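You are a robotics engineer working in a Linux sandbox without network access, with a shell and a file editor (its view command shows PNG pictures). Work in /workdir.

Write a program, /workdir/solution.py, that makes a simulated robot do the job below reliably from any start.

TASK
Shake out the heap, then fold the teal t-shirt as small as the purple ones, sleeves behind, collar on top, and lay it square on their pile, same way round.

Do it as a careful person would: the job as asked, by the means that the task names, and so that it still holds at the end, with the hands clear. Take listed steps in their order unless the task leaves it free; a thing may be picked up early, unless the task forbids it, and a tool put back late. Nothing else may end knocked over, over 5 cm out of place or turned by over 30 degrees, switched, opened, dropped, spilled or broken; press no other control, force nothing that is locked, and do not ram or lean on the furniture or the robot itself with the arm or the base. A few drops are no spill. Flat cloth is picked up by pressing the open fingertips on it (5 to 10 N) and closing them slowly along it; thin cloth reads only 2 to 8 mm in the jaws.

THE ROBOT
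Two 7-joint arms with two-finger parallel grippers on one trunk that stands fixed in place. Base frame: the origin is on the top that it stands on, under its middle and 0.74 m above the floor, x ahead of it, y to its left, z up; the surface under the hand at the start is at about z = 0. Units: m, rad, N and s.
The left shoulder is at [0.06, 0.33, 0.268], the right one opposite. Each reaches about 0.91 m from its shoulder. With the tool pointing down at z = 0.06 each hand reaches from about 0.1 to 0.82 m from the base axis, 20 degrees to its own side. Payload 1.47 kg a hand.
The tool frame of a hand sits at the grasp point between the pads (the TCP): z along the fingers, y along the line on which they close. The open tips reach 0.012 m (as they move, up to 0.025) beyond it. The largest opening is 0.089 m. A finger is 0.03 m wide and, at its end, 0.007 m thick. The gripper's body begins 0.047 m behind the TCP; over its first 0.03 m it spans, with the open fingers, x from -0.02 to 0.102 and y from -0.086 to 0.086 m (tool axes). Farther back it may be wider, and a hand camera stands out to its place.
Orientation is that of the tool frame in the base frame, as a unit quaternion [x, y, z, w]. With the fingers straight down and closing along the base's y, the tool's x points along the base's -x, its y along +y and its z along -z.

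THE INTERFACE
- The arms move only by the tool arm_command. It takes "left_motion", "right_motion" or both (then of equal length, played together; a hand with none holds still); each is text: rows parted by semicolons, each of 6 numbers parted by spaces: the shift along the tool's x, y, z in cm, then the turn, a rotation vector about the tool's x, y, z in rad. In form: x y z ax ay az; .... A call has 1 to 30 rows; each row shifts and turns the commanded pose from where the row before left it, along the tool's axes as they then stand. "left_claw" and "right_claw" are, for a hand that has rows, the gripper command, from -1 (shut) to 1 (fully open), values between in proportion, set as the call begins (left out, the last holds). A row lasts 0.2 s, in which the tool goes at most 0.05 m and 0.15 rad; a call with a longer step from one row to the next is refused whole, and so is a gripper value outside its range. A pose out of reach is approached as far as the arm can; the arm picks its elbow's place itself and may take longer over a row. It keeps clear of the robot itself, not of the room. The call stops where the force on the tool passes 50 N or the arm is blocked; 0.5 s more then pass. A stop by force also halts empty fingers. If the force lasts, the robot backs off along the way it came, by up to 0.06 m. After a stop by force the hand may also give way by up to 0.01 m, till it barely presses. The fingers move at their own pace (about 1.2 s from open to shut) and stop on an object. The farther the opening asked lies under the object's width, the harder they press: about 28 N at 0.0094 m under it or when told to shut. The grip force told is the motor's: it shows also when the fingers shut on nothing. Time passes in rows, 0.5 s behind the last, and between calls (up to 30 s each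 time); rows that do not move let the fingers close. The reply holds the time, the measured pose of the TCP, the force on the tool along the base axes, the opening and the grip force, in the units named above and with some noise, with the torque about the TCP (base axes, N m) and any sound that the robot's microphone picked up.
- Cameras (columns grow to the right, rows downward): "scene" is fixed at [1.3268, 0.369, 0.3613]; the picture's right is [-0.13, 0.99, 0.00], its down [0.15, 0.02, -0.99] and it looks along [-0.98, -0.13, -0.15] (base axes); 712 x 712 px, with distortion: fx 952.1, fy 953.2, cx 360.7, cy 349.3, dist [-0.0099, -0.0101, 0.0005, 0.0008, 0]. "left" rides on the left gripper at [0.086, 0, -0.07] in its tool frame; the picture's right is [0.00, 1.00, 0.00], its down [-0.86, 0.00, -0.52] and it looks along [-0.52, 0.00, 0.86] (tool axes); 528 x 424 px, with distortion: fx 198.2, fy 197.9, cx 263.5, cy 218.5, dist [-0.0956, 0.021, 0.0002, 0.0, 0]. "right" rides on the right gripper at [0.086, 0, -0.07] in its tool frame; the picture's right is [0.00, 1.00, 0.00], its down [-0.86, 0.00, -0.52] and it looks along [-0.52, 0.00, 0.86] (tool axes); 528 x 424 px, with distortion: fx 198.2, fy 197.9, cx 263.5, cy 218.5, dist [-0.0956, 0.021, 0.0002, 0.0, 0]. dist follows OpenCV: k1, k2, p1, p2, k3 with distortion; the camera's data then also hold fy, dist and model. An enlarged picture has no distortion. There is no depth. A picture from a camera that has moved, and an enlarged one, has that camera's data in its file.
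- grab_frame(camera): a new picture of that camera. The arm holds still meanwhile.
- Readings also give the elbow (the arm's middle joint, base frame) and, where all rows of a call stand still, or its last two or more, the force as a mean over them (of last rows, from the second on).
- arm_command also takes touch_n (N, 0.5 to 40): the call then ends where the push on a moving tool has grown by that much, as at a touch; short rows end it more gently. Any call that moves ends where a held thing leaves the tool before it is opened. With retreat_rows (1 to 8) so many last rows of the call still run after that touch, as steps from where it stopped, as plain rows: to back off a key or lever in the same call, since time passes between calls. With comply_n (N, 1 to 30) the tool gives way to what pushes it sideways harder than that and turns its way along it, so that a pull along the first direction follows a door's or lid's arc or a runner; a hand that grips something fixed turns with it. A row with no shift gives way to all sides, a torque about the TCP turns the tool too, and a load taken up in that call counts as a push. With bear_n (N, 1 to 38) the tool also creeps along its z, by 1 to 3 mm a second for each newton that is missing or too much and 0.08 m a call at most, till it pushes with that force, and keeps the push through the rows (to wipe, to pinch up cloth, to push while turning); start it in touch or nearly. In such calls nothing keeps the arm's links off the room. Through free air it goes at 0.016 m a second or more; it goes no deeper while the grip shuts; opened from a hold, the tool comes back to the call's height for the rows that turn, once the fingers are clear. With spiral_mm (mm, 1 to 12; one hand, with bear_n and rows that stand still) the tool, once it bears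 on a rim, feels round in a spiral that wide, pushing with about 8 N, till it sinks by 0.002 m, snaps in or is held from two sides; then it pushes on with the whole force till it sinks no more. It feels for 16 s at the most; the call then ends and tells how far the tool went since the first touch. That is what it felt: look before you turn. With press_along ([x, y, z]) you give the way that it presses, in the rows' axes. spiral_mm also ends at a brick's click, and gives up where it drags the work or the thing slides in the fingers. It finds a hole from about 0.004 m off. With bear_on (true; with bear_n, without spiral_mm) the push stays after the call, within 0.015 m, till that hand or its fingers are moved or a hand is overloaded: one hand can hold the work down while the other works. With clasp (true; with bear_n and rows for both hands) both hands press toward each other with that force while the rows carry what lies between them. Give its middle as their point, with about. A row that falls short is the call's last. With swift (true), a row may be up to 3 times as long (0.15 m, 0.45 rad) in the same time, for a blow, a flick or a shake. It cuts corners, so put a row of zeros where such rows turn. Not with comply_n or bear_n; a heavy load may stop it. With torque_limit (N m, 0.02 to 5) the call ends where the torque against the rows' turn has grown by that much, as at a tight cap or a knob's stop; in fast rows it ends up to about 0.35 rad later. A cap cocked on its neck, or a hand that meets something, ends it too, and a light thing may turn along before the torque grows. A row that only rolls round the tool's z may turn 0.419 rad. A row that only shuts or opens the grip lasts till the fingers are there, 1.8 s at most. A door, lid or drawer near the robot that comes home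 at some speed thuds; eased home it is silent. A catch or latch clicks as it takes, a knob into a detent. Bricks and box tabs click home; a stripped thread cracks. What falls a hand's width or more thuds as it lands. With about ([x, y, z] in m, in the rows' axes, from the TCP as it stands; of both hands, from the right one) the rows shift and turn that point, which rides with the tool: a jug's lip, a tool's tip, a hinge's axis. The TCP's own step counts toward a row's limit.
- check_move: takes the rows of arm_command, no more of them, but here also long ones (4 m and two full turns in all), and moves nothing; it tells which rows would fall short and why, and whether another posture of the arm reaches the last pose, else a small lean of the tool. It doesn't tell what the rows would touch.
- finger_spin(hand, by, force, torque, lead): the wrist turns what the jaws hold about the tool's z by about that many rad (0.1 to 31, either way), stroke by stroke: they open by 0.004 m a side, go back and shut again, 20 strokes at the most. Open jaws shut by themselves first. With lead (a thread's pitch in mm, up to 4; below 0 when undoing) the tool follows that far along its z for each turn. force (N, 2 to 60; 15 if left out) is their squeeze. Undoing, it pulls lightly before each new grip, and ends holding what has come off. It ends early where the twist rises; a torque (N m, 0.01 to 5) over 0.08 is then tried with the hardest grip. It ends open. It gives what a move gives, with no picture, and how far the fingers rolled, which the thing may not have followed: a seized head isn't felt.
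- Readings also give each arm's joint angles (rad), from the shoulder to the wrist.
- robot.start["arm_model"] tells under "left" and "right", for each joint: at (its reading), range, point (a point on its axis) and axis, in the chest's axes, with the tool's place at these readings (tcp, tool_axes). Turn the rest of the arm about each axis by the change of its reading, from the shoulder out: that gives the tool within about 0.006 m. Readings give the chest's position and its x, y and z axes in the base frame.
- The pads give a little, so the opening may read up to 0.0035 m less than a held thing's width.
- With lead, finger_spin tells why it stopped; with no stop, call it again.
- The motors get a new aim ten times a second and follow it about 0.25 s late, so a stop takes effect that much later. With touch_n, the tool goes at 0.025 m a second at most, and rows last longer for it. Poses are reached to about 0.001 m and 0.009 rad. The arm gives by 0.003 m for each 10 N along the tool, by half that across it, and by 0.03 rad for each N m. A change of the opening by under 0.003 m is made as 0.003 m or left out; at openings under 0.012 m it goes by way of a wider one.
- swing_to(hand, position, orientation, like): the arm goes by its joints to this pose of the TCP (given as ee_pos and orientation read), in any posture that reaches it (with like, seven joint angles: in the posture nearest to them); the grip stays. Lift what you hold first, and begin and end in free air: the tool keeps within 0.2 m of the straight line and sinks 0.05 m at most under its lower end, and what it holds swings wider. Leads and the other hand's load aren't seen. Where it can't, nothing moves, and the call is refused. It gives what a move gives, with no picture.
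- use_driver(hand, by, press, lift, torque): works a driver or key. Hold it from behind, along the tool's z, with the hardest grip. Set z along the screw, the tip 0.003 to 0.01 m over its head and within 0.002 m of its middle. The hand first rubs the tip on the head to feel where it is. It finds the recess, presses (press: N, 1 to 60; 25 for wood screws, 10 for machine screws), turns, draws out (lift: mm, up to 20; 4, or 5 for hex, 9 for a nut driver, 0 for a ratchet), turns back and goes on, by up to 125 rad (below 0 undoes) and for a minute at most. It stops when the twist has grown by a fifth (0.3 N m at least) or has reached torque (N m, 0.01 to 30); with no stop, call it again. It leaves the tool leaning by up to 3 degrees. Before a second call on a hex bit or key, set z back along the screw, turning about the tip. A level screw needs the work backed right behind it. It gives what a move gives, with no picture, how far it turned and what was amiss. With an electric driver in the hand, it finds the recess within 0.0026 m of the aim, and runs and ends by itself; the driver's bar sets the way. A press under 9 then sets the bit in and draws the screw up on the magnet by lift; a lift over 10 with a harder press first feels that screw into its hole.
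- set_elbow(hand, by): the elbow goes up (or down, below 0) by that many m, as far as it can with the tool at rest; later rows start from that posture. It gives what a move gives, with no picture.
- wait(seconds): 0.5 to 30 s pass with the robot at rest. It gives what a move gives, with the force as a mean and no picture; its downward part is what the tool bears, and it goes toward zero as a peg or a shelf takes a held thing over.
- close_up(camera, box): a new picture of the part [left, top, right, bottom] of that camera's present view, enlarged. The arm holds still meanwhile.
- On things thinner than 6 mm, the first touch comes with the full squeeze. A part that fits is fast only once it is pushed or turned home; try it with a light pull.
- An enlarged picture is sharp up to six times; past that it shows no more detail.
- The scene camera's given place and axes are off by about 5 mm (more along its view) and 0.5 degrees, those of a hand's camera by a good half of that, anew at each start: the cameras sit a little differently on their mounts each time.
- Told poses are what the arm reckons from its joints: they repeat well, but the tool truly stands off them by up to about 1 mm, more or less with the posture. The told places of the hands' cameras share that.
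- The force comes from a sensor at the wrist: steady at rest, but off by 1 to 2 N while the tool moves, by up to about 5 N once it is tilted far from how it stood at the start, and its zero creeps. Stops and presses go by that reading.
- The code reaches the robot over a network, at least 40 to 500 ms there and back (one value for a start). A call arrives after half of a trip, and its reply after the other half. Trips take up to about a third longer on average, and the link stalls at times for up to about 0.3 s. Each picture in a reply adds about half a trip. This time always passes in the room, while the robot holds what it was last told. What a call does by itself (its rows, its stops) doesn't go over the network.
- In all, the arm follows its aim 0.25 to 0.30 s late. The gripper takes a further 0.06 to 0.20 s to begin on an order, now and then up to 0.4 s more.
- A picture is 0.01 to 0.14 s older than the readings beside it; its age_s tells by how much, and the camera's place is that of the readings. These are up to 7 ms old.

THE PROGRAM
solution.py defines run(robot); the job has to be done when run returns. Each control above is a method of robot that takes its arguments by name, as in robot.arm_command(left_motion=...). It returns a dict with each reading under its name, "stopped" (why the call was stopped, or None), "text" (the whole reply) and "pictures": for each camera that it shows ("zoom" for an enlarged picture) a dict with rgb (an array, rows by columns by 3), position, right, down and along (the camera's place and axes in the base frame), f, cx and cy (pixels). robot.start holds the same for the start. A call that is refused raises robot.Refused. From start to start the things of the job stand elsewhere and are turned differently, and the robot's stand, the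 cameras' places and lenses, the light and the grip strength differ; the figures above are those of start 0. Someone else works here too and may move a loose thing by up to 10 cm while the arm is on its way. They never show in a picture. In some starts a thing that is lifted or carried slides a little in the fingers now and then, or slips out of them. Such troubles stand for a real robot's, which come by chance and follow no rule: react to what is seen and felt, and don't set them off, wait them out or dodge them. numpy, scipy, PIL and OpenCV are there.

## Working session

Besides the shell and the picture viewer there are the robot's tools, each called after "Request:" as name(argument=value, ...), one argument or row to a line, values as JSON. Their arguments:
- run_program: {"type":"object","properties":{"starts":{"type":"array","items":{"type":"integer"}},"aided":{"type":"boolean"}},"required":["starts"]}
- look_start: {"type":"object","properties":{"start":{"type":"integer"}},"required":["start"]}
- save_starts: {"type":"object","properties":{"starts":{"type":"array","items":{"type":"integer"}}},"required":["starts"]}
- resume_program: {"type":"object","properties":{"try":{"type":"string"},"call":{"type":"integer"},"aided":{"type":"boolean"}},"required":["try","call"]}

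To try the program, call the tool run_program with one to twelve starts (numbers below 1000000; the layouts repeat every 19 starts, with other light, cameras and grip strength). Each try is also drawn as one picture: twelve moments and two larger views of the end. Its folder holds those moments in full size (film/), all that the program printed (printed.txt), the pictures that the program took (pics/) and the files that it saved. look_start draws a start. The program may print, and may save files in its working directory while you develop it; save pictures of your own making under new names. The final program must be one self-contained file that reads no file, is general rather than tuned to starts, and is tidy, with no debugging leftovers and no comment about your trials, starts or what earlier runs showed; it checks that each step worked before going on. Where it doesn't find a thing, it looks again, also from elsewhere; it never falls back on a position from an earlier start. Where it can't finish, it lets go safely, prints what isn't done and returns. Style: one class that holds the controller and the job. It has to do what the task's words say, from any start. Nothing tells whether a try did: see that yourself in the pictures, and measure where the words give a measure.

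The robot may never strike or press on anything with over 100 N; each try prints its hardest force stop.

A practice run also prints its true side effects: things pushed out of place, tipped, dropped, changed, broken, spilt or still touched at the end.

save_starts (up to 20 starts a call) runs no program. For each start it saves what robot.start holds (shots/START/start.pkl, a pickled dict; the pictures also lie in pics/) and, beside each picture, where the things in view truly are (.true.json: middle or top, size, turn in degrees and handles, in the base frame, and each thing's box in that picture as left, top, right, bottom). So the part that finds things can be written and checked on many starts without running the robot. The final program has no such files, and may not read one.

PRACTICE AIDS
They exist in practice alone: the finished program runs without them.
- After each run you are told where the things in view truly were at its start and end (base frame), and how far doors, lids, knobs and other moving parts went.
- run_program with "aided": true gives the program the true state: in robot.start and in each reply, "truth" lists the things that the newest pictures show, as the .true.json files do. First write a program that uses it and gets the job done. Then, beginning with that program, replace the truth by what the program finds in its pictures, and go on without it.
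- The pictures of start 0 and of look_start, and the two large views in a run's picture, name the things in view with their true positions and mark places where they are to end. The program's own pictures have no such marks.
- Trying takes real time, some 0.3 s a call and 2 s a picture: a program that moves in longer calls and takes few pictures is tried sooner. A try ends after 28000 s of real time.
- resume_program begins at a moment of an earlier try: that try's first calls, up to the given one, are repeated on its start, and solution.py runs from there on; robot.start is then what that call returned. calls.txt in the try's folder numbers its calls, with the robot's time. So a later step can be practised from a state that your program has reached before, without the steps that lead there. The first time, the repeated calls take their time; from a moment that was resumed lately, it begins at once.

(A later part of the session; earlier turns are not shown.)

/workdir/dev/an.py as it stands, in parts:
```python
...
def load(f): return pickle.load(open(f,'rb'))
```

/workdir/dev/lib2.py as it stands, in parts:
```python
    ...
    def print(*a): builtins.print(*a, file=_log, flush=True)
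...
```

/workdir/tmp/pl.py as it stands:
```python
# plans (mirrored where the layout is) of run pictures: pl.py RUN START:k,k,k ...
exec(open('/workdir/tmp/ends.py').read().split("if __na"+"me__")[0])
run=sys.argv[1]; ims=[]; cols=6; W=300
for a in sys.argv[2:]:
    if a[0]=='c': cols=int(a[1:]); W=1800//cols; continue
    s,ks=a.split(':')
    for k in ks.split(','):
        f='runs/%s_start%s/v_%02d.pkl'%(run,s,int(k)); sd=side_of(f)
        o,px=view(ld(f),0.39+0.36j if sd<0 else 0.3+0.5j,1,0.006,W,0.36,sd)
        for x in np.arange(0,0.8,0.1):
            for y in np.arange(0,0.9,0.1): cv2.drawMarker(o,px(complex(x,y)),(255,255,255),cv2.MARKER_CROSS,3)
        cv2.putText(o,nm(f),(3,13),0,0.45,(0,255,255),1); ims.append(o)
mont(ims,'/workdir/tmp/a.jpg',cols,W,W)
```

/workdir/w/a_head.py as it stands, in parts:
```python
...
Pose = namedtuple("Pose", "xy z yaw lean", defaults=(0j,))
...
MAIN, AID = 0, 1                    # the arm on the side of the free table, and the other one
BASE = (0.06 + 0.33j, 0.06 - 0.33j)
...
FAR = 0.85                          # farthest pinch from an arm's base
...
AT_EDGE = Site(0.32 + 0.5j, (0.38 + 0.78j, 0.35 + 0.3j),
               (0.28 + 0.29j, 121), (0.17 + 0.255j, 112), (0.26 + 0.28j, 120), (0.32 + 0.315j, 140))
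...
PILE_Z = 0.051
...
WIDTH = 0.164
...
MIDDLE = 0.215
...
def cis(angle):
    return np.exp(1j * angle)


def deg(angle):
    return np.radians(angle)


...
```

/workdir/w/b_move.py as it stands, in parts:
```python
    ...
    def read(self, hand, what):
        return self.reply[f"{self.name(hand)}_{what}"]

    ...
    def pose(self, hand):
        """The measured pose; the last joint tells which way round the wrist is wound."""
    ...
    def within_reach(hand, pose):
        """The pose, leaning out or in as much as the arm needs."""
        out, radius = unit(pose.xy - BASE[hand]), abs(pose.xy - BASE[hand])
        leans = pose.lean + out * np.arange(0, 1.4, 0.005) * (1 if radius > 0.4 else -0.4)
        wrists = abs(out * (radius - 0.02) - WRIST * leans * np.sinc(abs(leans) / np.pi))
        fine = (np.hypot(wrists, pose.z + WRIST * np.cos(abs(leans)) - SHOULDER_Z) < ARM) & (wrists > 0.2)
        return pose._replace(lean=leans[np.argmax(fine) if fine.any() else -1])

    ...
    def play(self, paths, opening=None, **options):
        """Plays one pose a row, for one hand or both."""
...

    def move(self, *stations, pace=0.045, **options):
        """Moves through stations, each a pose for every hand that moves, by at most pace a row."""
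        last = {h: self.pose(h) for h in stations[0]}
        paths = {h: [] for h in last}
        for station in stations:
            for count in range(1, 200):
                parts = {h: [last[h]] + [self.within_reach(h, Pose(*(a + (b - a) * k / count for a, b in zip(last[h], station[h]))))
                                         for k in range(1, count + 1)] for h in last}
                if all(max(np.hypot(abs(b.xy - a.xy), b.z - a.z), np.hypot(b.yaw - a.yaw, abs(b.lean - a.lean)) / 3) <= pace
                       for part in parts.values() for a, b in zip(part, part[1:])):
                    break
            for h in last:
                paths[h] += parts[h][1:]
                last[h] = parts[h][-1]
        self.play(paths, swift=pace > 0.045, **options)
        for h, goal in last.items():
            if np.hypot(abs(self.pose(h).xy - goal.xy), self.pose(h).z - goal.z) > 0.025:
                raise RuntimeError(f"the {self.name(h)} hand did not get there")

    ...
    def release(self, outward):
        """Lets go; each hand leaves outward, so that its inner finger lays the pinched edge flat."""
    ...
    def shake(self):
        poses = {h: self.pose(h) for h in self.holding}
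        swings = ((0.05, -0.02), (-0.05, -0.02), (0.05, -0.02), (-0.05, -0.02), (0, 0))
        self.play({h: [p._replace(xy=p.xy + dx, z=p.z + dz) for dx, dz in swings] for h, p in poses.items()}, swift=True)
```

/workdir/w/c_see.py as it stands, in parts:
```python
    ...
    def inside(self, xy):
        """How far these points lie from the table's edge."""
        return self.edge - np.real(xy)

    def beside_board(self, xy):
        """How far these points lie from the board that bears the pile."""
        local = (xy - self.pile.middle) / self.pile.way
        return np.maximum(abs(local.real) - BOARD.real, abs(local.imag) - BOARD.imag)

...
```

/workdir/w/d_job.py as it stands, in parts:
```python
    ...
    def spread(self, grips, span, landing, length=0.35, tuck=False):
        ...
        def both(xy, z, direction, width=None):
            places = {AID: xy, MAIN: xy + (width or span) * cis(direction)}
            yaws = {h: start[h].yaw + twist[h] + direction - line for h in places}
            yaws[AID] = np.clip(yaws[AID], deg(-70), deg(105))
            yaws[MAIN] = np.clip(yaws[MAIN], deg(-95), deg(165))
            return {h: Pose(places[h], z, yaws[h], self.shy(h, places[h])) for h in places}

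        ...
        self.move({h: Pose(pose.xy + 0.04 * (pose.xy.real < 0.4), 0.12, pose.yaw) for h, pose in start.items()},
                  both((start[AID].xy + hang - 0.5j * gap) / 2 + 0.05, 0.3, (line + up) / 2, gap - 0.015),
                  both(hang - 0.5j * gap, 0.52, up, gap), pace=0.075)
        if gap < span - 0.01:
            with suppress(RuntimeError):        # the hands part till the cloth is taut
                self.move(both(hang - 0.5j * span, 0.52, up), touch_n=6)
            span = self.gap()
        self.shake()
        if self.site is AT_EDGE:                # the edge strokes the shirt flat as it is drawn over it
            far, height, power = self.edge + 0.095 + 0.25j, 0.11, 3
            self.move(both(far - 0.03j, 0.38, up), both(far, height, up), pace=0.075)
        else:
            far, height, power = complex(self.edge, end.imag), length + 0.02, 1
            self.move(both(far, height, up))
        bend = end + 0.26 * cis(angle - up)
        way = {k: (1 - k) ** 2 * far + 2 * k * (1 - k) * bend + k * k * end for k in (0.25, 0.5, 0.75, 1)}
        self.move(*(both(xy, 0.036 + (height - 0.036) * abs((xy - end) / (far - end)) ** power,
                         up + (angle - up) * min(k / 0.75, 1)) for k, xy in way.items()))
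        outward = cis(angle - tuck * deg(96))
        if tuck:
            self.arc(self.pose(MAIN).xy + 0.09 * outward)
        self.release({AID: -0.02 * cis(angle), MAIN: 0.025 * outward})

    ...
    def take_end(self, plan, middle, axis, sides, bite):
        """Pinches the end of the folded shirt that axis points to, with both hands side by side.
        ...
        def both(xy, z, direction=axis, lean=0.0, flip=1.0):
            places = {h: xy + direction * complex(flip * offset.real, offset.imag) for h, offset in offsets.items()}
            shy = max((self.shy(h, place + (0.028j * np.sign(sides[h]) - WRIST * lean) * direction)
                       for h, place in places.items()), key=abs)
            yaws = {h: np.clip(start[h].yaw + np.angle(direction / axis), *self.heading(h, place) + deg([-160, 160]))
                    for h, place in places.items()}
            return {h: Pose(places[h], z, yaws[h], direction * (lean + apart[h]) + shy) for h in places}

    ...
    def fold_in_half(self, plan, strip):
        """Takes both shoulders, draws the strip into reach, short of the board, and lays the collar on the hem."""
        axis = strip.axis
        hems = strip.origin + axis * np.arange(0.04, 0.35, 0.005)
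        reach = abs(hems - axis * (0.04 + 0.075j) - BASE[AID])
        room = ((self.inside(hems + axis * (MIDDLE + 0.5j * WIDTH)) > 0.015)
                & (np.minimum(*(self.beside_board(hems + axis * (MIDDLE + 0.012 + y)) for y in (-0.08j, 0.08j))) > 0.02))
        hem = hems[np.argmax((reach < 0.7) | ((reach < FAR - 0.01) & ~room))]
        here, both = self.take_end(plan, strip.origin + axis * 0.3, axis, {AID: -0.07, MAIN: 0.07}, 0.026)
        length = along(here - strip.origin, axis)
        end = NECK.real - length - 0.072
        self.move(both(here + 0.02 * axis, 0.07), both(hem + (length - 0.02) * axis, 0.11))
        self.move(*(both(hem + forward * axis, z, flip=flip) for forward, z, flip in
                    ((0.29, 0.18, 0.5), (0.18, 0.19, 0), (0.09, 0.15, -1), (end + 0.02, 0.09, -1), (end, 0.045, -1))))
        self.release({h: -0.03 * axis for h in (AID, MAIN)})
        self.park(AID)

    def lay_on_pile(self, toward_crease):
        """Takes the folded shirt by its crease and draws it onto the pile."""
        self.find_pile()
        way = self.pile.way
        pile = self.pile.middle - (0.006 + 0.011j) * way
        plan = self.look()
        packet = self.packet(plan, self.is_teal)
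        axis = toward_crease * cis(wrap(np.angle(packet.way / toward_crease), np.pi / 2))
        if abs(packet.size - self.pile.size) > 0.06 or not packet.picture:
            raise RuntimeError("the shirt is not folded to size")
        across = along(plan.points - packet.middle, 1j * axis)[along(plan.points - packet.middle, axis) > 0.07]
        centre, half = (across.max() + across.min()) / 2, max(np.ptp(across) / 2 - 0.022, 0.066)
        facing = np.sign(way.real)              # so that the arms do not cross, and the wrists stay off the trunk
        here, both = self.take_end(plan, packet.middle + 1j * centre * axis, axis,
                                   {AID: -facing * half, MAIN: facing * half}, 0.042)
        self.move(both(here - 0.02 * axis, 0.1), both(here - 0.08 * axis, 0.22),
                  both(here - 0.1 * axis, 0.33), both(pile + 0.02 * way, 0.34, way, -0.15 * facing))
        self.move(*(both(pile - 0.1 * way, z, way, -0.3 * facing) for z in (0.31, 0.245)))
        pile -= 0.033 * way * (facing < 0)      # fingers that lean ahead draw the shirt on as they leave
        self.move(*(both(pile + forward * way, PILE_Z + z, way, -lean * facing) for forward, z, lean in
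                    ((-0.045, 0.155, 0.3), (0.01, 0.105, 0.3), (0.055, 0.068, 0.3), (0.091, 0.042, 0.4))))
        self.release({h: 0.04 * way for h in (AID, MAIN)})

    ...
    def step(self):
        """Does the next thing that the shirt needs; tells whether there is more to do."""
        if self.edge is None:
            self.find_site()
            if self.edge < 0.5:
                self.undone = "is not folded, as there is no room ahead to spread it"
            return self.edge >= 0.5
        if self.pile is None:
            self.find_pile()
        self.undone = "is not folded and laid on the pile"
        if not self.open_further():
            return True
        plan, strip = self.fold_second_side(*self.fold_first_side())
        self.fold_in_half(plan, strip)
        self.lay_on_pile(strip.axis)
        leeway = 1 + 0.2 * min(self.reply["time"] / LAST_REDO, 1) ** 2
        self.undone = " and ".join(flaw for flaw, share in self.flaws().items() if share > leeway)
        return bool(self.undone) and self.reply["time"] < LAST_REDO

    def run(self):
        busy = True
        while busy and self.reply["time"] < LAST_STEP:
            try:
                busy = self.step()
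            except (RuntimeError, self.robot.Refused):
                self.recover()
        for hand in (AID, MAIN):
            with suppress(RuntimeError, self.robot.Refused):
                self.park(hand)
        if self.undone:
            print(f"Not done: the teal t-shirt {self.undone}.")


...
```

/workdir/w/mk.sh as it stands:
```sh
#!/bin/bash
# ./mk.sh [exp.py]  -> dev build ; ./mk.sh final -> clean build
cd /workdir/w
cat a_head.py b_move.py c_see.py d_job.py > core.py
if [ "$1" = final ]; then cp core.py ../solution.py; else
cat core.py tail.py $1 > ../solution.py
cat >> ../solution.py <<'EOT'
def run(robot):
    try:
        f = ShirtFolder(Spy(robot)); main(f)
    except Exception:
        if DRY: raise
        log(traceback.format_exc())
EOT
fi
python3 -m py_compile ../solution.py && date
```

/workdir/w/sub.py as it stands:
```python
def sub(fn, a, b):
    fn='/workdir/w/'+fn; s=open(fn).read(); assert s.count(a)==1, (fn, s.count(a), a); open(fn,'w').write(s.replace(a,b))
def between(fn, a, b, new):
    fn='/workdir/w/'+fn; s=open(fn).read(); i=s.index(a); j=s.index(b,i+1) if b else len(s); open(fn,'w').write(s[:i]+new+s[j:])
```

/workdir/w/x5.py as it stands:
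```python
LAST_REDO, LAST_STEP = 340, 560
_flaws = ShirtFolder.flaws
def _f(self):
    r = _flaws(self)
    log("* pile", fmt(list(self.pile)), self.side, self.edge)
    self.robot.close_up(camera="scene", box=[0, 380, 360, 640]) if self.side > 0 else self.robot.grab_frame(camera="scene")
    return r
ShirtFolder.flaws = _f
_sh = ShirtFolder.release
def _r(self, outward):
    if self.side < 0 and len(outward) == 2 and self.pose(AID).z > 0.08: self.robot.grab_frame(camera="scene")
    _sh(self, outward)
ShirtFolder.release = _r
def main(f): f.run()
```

```bash
cd /workdir; cat tmp/seq.py; python3 tmp/seq.py 030 19 20 21 25 27 29
```

```text
# Q, sleeve, strip, packet and pile pictures of each attempt, turned upright: seq.py RUN [starts]
exec(open('/workdir/tmp/ends.py').read().split("if __na"+"me__")[0])
def attempts(run):
    for dd in sorted(glob.glob('runs/%s_start*'%run),key=lambda s:int(s.split('start')[1])):
        pics=[]; cur=None
        for l in open(dd+'/log.txt'):
            m=re.search(r'PIC (v_\d+) (\w+)',l)
            if m and (m[2]!='scene'):
                pics.append(dd+'/'+m[1]+'.pkl')
                if cur: cur['p'].append(pics[-1])
            if l.startswith('> fold_second_side'): cur=dict(p=[pics[-1]],dd=dd)
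            if cur and l.startswith('> fold_in_half'):
                m=re.search(r'O=\((\S+?),(\S+?)\) th=(\S+)',l); cur['O']=complex(float(m[1]),float(m[2])); cur['ax']=cis(deg(float(m[3])))
            if cur and l.startswith('= flaws'): cur['fl']=l
            if cur and l.startswith('* pile'): cur['pile']=Packet(*cplx(l)[:4]); yield cur; cur=None
            if l.startswith('> recover'): cur=None
def tile(f,mid,way,z,half,W,rect=None):
    d=ld(f); o,px=view(d,mid,way,z,W,half,side_of(f))
    if rect: cv2.rectangle(o,px(mid-way*rect),px(mid+way*rect),(255,255,255),1)
    cv2.putText(o,nm(f),(3,13),0,0.45,(0,255,255),1); return o
if __name__=='__main__':
    ims=[]; A=[a for a in attempts(sys.argv[1]) if len(sys.argv)==2 or a['dd'].split('start')[1] in sys.argv[2:]]; W=360
    for a in A:
        mid=a['O']+a['ax']*0.215
        for f in a['p'][:3]: ims.append(tile(f,mid,-a['ax'],0.008,0.26,W,0.215+0.087j))
        F.side=side_of(a['dd']); pk=F.packet(F.plan(ld(a['p'][-2])['pic'],F.is_teal,0.012),F.is_teal); print(nm(a['p'][-2]),np.round(pk.size,3),a['fl'].strip())
        ims.append(tile(a['p'][-2],pk.middle,a['ax'],0.012,0.2,W,0.1145+0.0945j))
        ims.append(tile(a['p'][-1],a['pile'].middle,a['pile'].way,0.06,0.2,W,0.1145+0.0945j))
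    mont(ims,'/workdir/tmp/a.jpg',5,W,W)
030_s19/v_15 (0.219+0.196j) = flaws [[-0.001 -0.013  0.012 -0.005] [-0.014  0.007] [0.011 0.017 0.014 0.01 ] (0.003,0.020)]
030_s20/v_20 (0.222+0.183j) = flaws [[-0.001 -0.014  0.013 -0.005] [-0.014  0.008] [0.014 0.017 0.016 0.016] (-0.001,0.006)]
030_s21/v_16 (0.222+0.177j) = flaws [[ 0.008 -0.01   0.008 -0.01 ] [-0.003 -0.002] [0.014 0.018 0.012 0.013] (0.001,0.016)]
030_s25/v_15 (0.213+0.187j) = flaws [[-0.003 -0.018  0.007 -0.011] [-0.021 -0.004] [0.014 0.017 0.011 0.01 ] (0.002,0.012)]
030_s27/v_14 (0.22+0.191j) = flaws [[ 0.001 -0.019  0.013 -0.012] [-0.018  0.001] [0.015 0.015 0.012 0.012] (0.004,0.012)]
030_s29/v_16 (0.231+0.199j) = flaws [[-0.004 -0.     0.011 -0.006] [-0.004  0.005] [0.017 0.018 0.01  0.01 ] (-0.010,0.009)]
```

View /workdir/tmp/a.jpg

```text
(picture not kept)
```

```bash
cd /workdir; python3 tmp/seq.py 033 23 24 31 33 35 | cut -c1-40
```

```text
033_s23/v_16 (0.227+0.21j) = flaws {lies
033_s24/v_13 (0.234+0.188j) = flaws {lie
033_s31/v_11 (0.223+0.185j) = flaws {lie
033_s31/v_26 (0.227+0.192j) = flaws {lie
033_s33/v_11 (0.23+0.216j) = flaws {lies
033_s35/v_14 (0.234+0.197j) = flaws {lie
```

View /workdir/tmp/a.jpg

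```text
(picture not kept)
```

```bash
cd /workdir/w; cat > ed12.py <<'EOF'
from sub import *
between('b_move.py', "        poses = {h: self.pose(h) for h in outward}\n        back =", "    def shake(self):", '''        with suppress(RuntimeError):
            poses = {h: self.pose(h) for h in outward}
            self.move({h: p._replace(xy=p.xy - 0.05 * p.lean, z=p.z + 0.085) for h, p in poses.items()})

''')
EOF
python3 ed12.py; cd ..; ls shots/7/pics; python3 - <<'EOF'
import json,pickle
print(json.dumps(json.load(open('shots/7/pics/'+[f for f in __import__('os').listdir('shots/7/pics') if 'scene' in f and 'true' in f][0]))))
s=pickle.load(open('shots/7/start.pkl','rb'))
for k,v in s.items():
    if k not in('pictures','arm_model','text'): print(k,v)
for k,p in s['pictures'].items(): print(k,{a:b for a,b in p.items() if a!='rgb'})
EOF
ls -d runs/*start7 runs/*start26 2>/dev/null
```

```text
000_left.json
000_left.png
000_left.true.json
000_right.json
000_right.png
000_right.true.json
000_scene.json
000_scene.png
000_scene.true.json
{"time_s": 0.0, "things": [{"name": "teal painting t-shirt", "centre": [0.0, 0.171, 0.032], "corners": [[0.088, 0.243, 0.002], [-0.073, 0.23, 0.005], [-0.067, 0.095, 0.007], [0.088, 0.095, 0.003]], "top_z": 0.113, "own_corners": [[-0.016, 0.209, 0.001], [0.022, 0.173, 0.001], [0.088, 0.095, 0.003], [-0.072, 0.154, 0.001]], "lies_open": 0.2, "neck": [0.027, 0.148, 0.05], "box": [524, 433, 672, 559]}, {"name": "folded purple t-shirt", "centre": [0.266, -0.035, 0.04], "size": [0.189, 0.229, 0.021], "yaw": 127.0, "tilt": 0, "foot_top_z": [0.03, 0.051], "box": [365, 382, 438, 435]}, {"name": "folded purple t-shirt", "centre": [0.256, -0.04, 0.019], "size": [0.189, 0.229, 0.021], "yaw": 124.0, "tilt": 0, "foot_top_z": [0.007, 0.031], "box": [370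, 418, 434, 445]}, {"name": "t-shirt board", "centre": [0.265, -0.042, 0.005], "size": [0.25, 0.29, 0.009], "yaw": 126.0, "tilt": 0, "foot_top_z": [0.0, 0.009], "box": [342, 401, 554, 468]}]}
stopped None
time 0.0
left_ee_pos [0.4388, 0.4672, 0.2866]
left_orientation [-0.001, 1.0, 0.0, 0.0]
left_contact_force [0.0, 0.0, 0.0]
left_wrist_torque [0.0, 0.0, 0.0]
left_width 0.0888
left_finger_force 0.2
left_joint angles [-0.744, -0.272, 0.351, 2.136, 0.098, 1.264, 2.71]
left_elbow [0.0489, 0.2951, 0.5631]
right_ee_pos [0.4623, 0.0161, 0.3114]
right_orientation [0.0, 1.0, 0.0, 0.0]
right_contact_force [0.0, 0.0, 0.0]
right_wrist_torque [0.0, 0.0, 0.0]
right_width 0.0888
right_finger_force 0.1
right_joint angles [0.546, 0.182, 0.185, 1.583, -0.033, 1.381, -2.409]
right_elbow [0.1439, -0.2677, 0.5471]
chest position [-0.0002, 0.0002, 0.2678]
chest axes [[1.0, 0.0, 0.0], [0.0, 1.0, 0.0], [0.0, 0.0, 1.0]]
scene {'position': array([-0.2625,  1.1385,  0.4959]), 'right': array([-0.8746, -0.4849,  0.    ]), 'down': array([-0.1342,  0.2421, -0.9609]), 'along': array([ 0.466 , -0.8404, -0.2768]), 'f': 917.6, 'cx': 360.7, 'cy': 349.3, 'fy': 918.6, 'dist': array([-0.0099, -0.0101,  0.0005,  0.0008,  0.    ]), 'model': 'radial', 'age_s': 0.11}
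right {'position': array([0.3763, 0.0149, 0.3801]), 'right': array([-6.0e-04,  1.0e+00, -1.5e-03]), 'down': array([0.8562, 0.0013, 0.5166]), 'along': array([ 0.5166, -0.001 , -0.8562]), 'f': 198.2, 'cx': 263.5, 'cy': 218.5, 'fy': 197.9, 'dist': array([-0.0956,  0.021 ,  0.0002,  0.    ,  0.    ]), 'model': 'radial', 'age_s': 0.035}
left {'position': array([0.3518, 0.4669, 0.3563]), 'right': array([-0.0018,  1.    , -0.0018]), 'down': array([0.8566, 0.0025, 0.516 ]), 'along': array([ 5.160e-01, -7.000e-04, -8.566e-01]), 'f': 198.2, 'cx': 263.5, 'cy': 218.5, 'fy': 197.9, 'dist': array([-0.0956,  0.021 ,  0.0002,  0.    ,  0.    ]), 'model': 'radial', 'age_s': 0.048}
```

Request:
look_start(
  start=7,
)

```text
time: 0.0
left_ee_pos: [0.4388, 0.4672, 0.2866]
left_orientation: [-0.001, 1.0, 0.0, 0.0]
left_contact_force: [0.0, 0.0, 0.0]
left_wrist_torque: [0.0, 0.0, 0.0]
left_width: 0.0888
left_finger_force: 0.2
left_joint angles: [-0.744, -0.272, 0.351, 2.136, 0.098, 1.264, 2.71]
left_elbow: [0.0489, 0.2951, 0.5631]
right_ee_pos: [0.4623, 0.0161, 0.3114]
right_orientation: [0.0, 1.0, 0.0, 0.0]
right_contact_force: [0.0, 0.0, 0.0]
right_wrist_torque: [0.0, 0.0, 0.0]
right_width: 0.0888
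right_finger_force: 0.1
right_joint angles: [0.546, 0.182, 0.185, 1.583, -0.033, 1.381, -2.409]
right_elbow: [0.1439, -0.2677, 0.5471]
chest position: [-0.0002, 0.0002, 0.2678]
chest axes: [[1.0, 0.0, 0.0], [0.0, 1.0, 0.0], [0.0, 0.0, 1.0]]
pictures: runs/034_start7/pics/000_scene.png, runs/034_start7/pics/000_right.png, runs/034_start7/pics/000_left.png
```

```bash
cd /workdir; python3 - <<'EOF'
import cv2,numpy as np
a=[cv2.imread('runs/034_start7/pics/000_%s.png'%k) for k in('scene','left','right')]
r=np.vstack([a[1],a[2]]); s=cv2.resize(a[0],(848,848))
cv2.imwrite('tmp/a.jpg',np.hstack([s,r]))
EOF
```

```text
(no output)
```

View /workdir/tmp/a.jpg

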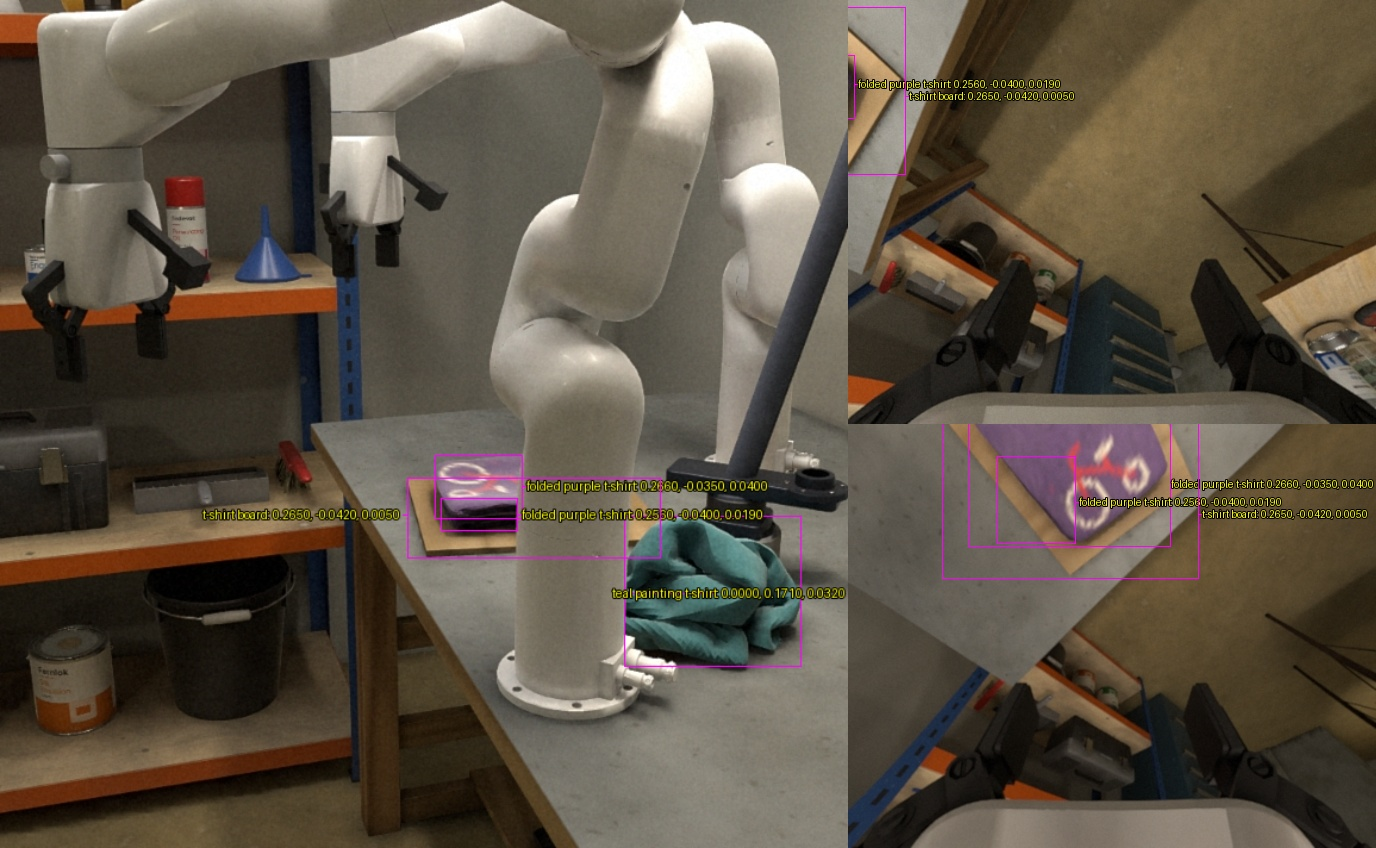

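```bash
cd /workdir; python3 tmp/pl.py 033 131:8,9,10,11,12,13,14,16,17,19 112:8,9,10,11 150:8,16,17,18,19,20,21,22,23,24
```

```text
(no output)
```

View /workdir/tmp/a.jpg

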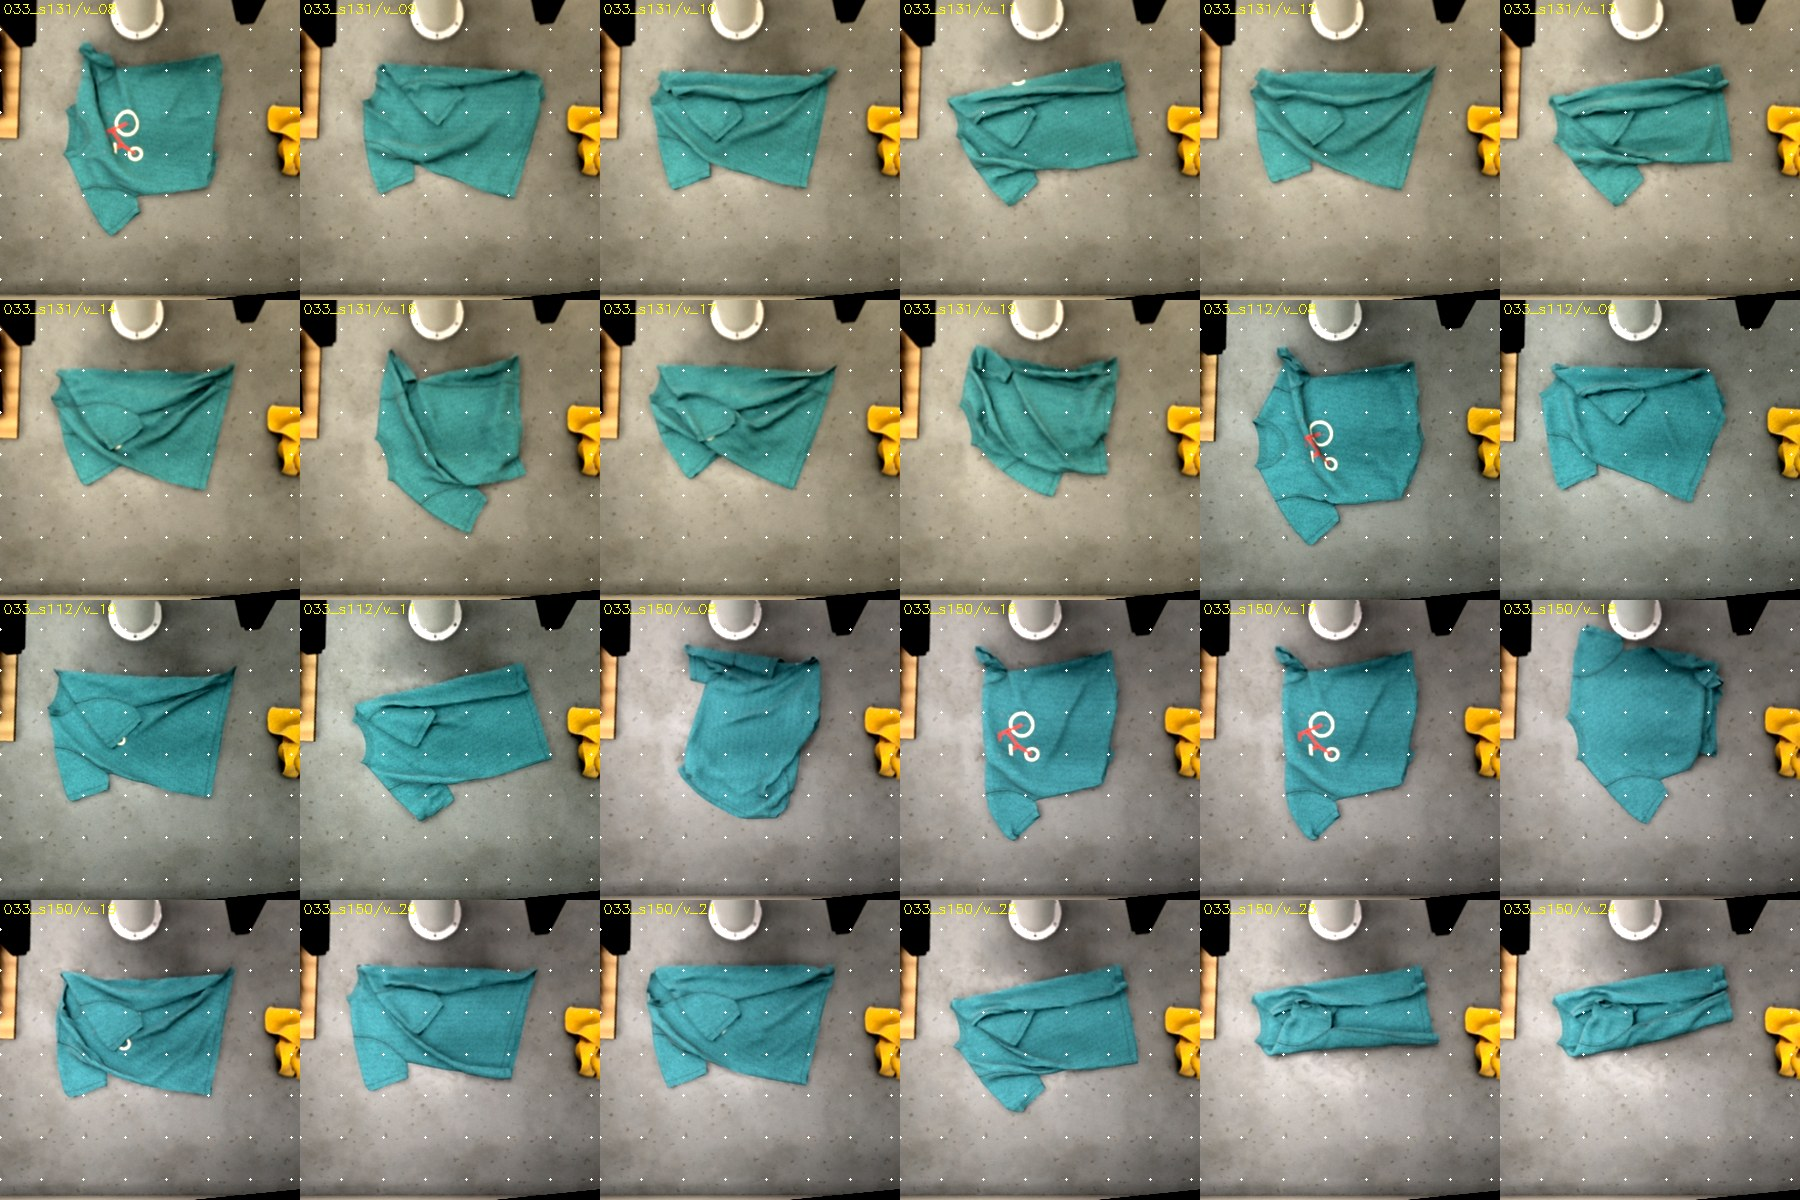

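```bash
cd /workdir/w; cat > ed13.py <<'EOF'
from sub import *
between('d_job.py', "        if self.site is AT_EDGE:  ", "        way = {k:", '''        if self.site is AT_EDGE:                # the edge strokes the shirt flat as it is drawn over it
            far, bend, height, power = self.edge + 0.095 + 0.25j, end + 0.26 * cis(angle - up), 0.11, 3
            self.move(both(far - 0.03j, 0.38, up), both(far, height, up), pace=0.075)
        else:                                   # drawn aslant, its shoulder trails outward and comes open
            far = end + (self.edge - end.real) * complex(1, np.tan(angle - deg(112)))
            bend, height, power = (far + end) / 2, length + 0.02, 1
            self.move(both(far, height, up))
''')
between('d_job.py', "        reach = abs(hems - axis", "        here, both = self.take_end(plan, strip", '''        landings, creases = hems - axis * (0.04 + 0.075j), hems + axis * (MIDDLE + 0.012)
        reach = abs(landings - BASE[AID])
        room = ((self.inside(creases + axis * (0.5j * WIDTH - 0.012)) > 0.015)
                & (np.minimum(*(self.beside_board(creases + axis * y) for y in (-0.08j, 0.08j))) > 0.02))
        hem = hems[np.argmax((landings.real > 0.19) & ((reach < 0.7) | ((reach < FAR - 0.01) & ~room)))]
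''')
sub('d_job.py', "both(hem + forward * axis, z, flip=flip)", "both(hem + (forward + 0.008j) * axis, z, flip=flip)")
between('d_job.py', "        self.move(both(here - 0.02 * axis, 0.1), both(here - 0.08", "        self.release({h: 0.04 * way", '''        turned = way * cis(deg(2))
        self.move(both(here - 0.02 * axis, 0.1), both(here - 0.08 * axis, 0.22),
                  both(here - 0.1 * axis, 0.33), both(pile + 0.02 * way, 0.34, turned, -0.15 * facing))
        self.move(*(both(pile - 0.1 * way, z, turned, -0.3 * facing) for z in (0.31, 0.245)))
        pile -= 0.033 * way * (facing < 0)      # fingers that lean ahead draw the shirt on as they leave
        self.move(*(both(pile + forward * way, PILE_Z + z, turned, -lean * facing) for forward, z, lean in
                    ((-0.045, 0.155, 0.3), (0.01, 0.105, 0.3), (0.055, 0.068, 0.3), (0.091, 0.042, 0.4))))
''')
sub('d_job.py', "leeway = 1 + 0.2 * min(", "leeway = 0.92 + 0.25 * min(")
between('b_move.py', "            for count in range(1, 200):", "            for h in last:\n", '''            for count in range(1, 200):
                parts = {h: self.steps(h, last[h], station[h], count) for h in last}
                if all(self.stride(a, b) <= pace for h in last for a, b in zip([last[h]] + parts[h], parts[h])):
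                    break
''')
sub('b_move.py', "paths[h] += parts[h][1:]", "paths[h] += parts[h]")
sub('b_move.py', "    def move(self, *stations", '''    def steps(self, hand, start, end, count):
        return [self.within_reach(hand, Pose(*(a + (b - a) * k / count for a, b in zip(start, end))))
                for k in range(1, count + 1)]

    @staticmethod
    def stride(a, b):
        """The length of a row from one pose to the next; a turn counts as a third of its angle."""
        return max(np.hypot(abs(b.xy - a.xy), b.z - a.z), np.hypot(b.yaw - a.yaw, abs(b.lean - a.lean)) / 3)

    def move(self, *stations''')
sub('b_move.py', """        self.play({h: [p._replace(xy=p.xy + dx, z=p.z + dz) for dx, dz in swings] for h, p in poses.items()}, swift=True)""",
"""        self.play({h: [p._replace(xy=p.xy + dx, z=p.z + dz) for dx, dz in swings] for h, p in poses.items()},
                  swift=True)""")
EOF
python3 ed13.py; ./mk.sh final; awk 'length>120{print FILENAME": "FNR": "length}' a_head.py b_move.py c_see.py d_job.py; python3 - <<'EOF'
import re
s=open('/workdir/solution.py').read()
names=set(re.findall(r'^([A-Z_]+(?:, [A-Z_]+)*) =',s,re.M)); names={n for x in names for n in x.split(', ')}|set(re.findall(r'def (\w+)',s))
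print([n for n in names if len(re.findall(r'\b%s\b'%n,s))<2])
EOF
python3 -m pyflakes ../solution.py 2>&1 | head; wc -l ../solution.py; cat dry17.py
```

```text
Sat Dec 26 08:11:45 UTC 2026
['__init__']
python3.13: No module named pyflakes
904 ../solution.py
# kinematic dry run of all moves at the wall site, with drawn plans
import sys; sys.argv=['x']; exec(open('/workdir/w/fake.py').read().split("if __name__")[0])
os.makedirs('/tmp/dry', exist_ok=True); os.chdir('/tmp/dry')
DRY=True; exec(open('/workdir/solution.py').read())
fk=Fake(17,[]); f=ShirtFolder(Spy(fk)); f.side=-1; f.site=AT_WALL; f.edge=0.635
f.pile=Packet(0.209-0.077j,cis(deg(177)),0.229+0.189j,0.056)
def mk(poly):
    m=f.draw([poly],CORNER,CELL,CELLS); return Plan(np.zeros(CELLS+(3,),np.uint8),m,m|True,CORNER+CELL*(np.argwhere(m)@[1,1j]))
def clear():
    for h in ('left','right'):
        tp,tR,pts,_=fk.k[h].fk(fk.q[h]); print('      ',h,'tcp',tp.round(3),'cam',(tp+tR@[0.1,0,-0.07]).round(3),'wrist',(tp+tR@[0,0,-0.247]).round(3))
_play=f.play
def play(*a,**k): _play(*a,**k); (len(a[0])==2) and clear()
f.play=play
f.park(AID); f.swing(MAIN,Pose(0.32+0.5j,0.45,0.5)); f.drag(Grip(0.28+0.15j,cis(deg(150))))
f.spread_by_ends(Grip(0.31+0.16j,cis(1.0)),Grip(0.56+0.58j,-cis(1.0)),0.47,'ends')
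f.spread({AID:Grip(0.4+0.2j,cis(2.0)),MAIN:Grip(0.5+0.49j,-1)},0.3,f.site.side,0.46)
for ax,land,pt,tk in ((-78,f.site.turn,NEAR_NECK,False),(-102,f.site.fold,SHOULDER,True)):
    ax=cis(deg(ax)); o=0.38+0.35j-ax*MIDDLE
    f.spread({AID:Grip(o+ax*pt,-ax),MAIN:Grip(o+ax*(HEM+0.02),-1j*ax)},0.38,land,tuck=tk)
ax=cis(deg(-85)); o=0.26+0.16j-ax*(0.403-0.09j)
strip=OUTLINE.real+1j*np.clip(OUTLINE.imag,-0.082,0.082)
plans=[mk(o+ax*(OUTLINE.real+1j*np.clip(OUTLINE.imag,-0.082,0.158))),mk(o+ax*strip)]
f.look=lambda:plans.pop(0)
pl,st=f.fold_second_side(mk(o+ax*(OUTLINE.real+1j*np.clip(OUTLINE.imag,-0.082,1))),Fit(o,ax),Fit(o,ax))
f.fold_in_half(pl,st)
mid=0.35+0.2j; plans.append(mk(mid+ax*np.array([1+1j,1-1j,-1-1j,-1+1j]).real*0.113+1j*ax*np.array([1,-1,-1,1])*0.095))
f.find_pile=lambda:None; f.packet=lambda p,c:Packet(mid,ax,0.226+0.19j,0.05)
f.lay_on_pile(ax)
```

```bash
cd /workdir/w; python3 - <<'EOF'
from sub import *
sub('d_job.py', "                busy = self.step()\n            except (RuntimeError, self.robot.Refused):", "                busy = self.step()\n            except (RuntimeError, ValueError, self.robot.Refused):")
EOF
sed -i 's/^LAST_REDO, LAST_STEP = .*/LAST_STEP = 600/' x5.py; ./mk.sh x5.py; cd ..; python3 w/dry17.py | grep -E '!!!!|^>|Error|^!' | cut -c1-160; python3 w/fake.py 6 $(ls runs/030_start25/v_*.pkl | head -16) runs/030_start25/v_17.pkl | grep -v "  #" | cut -c1-260 | tail -12
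```

```text
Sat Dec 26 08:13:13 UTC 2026
> drag [G((0.280,0.150) in150)] 
> pinch [{0:[(0.280,0.150,0.033 y-120 l0@0) (-0.866,0.500)]}] 
> trail [0] 
> spread [{1:G((0.310,0.160) in57) 0:G((0.560,0.580) in-123)} 0.470 [(0.230,0.115) 90]] 
> pinch [{1:[(0.310,0.160,0.033 y-33 l0@0) (0.540,0.841)] 0:[(0.560,0.580,0.033 y-33 l0@0) (-0.540,-0.841)]}] 
> spread [{1:G((0.400,0.200) in115) 0:G((0.500,0.490) in180)} 0.300 [(0.160,0.210) 85] 0.460] 
> pinch [{1:[(0.400,0.200,0.033 y25 l0@0) (-0.416,0.909)] 0:[(0.500,0.490,0.033 y-90 l0@0) -1]}] 
> spread [{1:G((0.490,0.164) in102) 0:G((0.494,0.574) in-168)} 0.380 [(0.220,0.160) 92]] {tuck:False}
> pinch [{1:[(0.490,0.164,0.033 y12 l0@0) (-0.208,0.978)] 0:[(0.494,0.574,0.033 y-78 l0@0) (-0.978,-0.208)]}] 
> spread [{1:G((0.437,0.146) in78) 0:G((0.575,0.508) in168)} 0.380 [(0.290,0.160) 115]] {tuck:True}
> pinch [{1:[(0.437,0.146,0.033 y-12 l0@0) (0.208,0.978)] 0:[(0.575,0.508,0.033 y-102 l0@0) (-0.978,0.208)]}] 
> fold_second_side [plan Fit(O=(0.315,0.569) th=-85 n=0 off=1.000 sc=0.000) Fit(O=(0.315,0.569) th=-85 n=0 off=1.000 sc=0.000)] 
> pinch [{0:[(0.575,0.299,0.033 y-55 l0@0) (-0.818,-0.575)]}] 
      !!!! [right rows 2 minelbowx -0.14 err 0.000 dq 0.25]
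> pinch [{0:[(0.475,0.561,0.033 y74 l0@0) (-0.962,0.274)]}] 
> fold_in_half [plan Fit(O=(0.315,0.569) th=-85 n=0 off=1.000 sc=1.000)] 
> pinch [{1:[(0.281,0.148,0.033 y5 l14@35) (-0.087,0.996)] 0:[(0.421,0.160,0.033 y5 l11@144) (-0.087,0.996)]} 0.044 0.500] 
> lay_on_pile [(0.087,-0.996)] 
> pinch [{1:[(0.432,0.106,0.033 y5 l11@144) (-0.087,0.996)] 0:[(0.286,0.093,0.033 y5 l14@35) (-0.087,0.996)]} 0.060 0.000] 
      !!!! [left rows 21 minelbowx -0.12 err 0.000 dq 0.15]
> pinch [{0:[(0.232,0.706,0.033 y119 l0@0) (-0.871,-0.491)]}] 
= fit_outline Fit(O=(0.122,0.641) th=-49 n=0 off=1.000 sc=0.850)
> fold_in_half [plan Fit(O=(0.122,0.641) th=-49 n=0 off=1.000 sc=0.850)] 
> pinch [{1:[(0.330,0.295,0.033 y41 l14@71) (-0.656,0.755)] 0:[(0.446,0.375,0.033 y41 l11@-180) (-0.656,0.755)]} 0.044 0.500] 
> lay_on_pile [(0.656,-0.755)] 
= packet [(0.367,0.068) (0.955,-0.297) (0.214,0.177) (0.055,-0.004)]
= packet [(0.310,0.403) (0.694,-0.720) (0.215,0.188) (0.049,-0.004)]
> pinch [{1:[(0.322,0.286,0.033 y44 l14@74) (-0.694,0.720)] 0:[(0.427,0.384,0.033 y44 l11@-177) (-0.694,0.720)]} 0.060 0.500] 
= packet [(0.372,0.075) (0.945,-0.326) (0.209,0.183) (0.051,0.001)]
= flaws {lies on a pile that has shifted:0.000 lies off the pile's edges:0.856 is not of the pile's size:0.947 has cloth sticking out:0.693 is not square:0.574 does not have its collar in its place:0.148}
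* pile [(0.364,0.069) (0.955,-0.297) (0.230,0.189) (0.055,-0.004)] 1 0.5550000000000002
out of pictures
```

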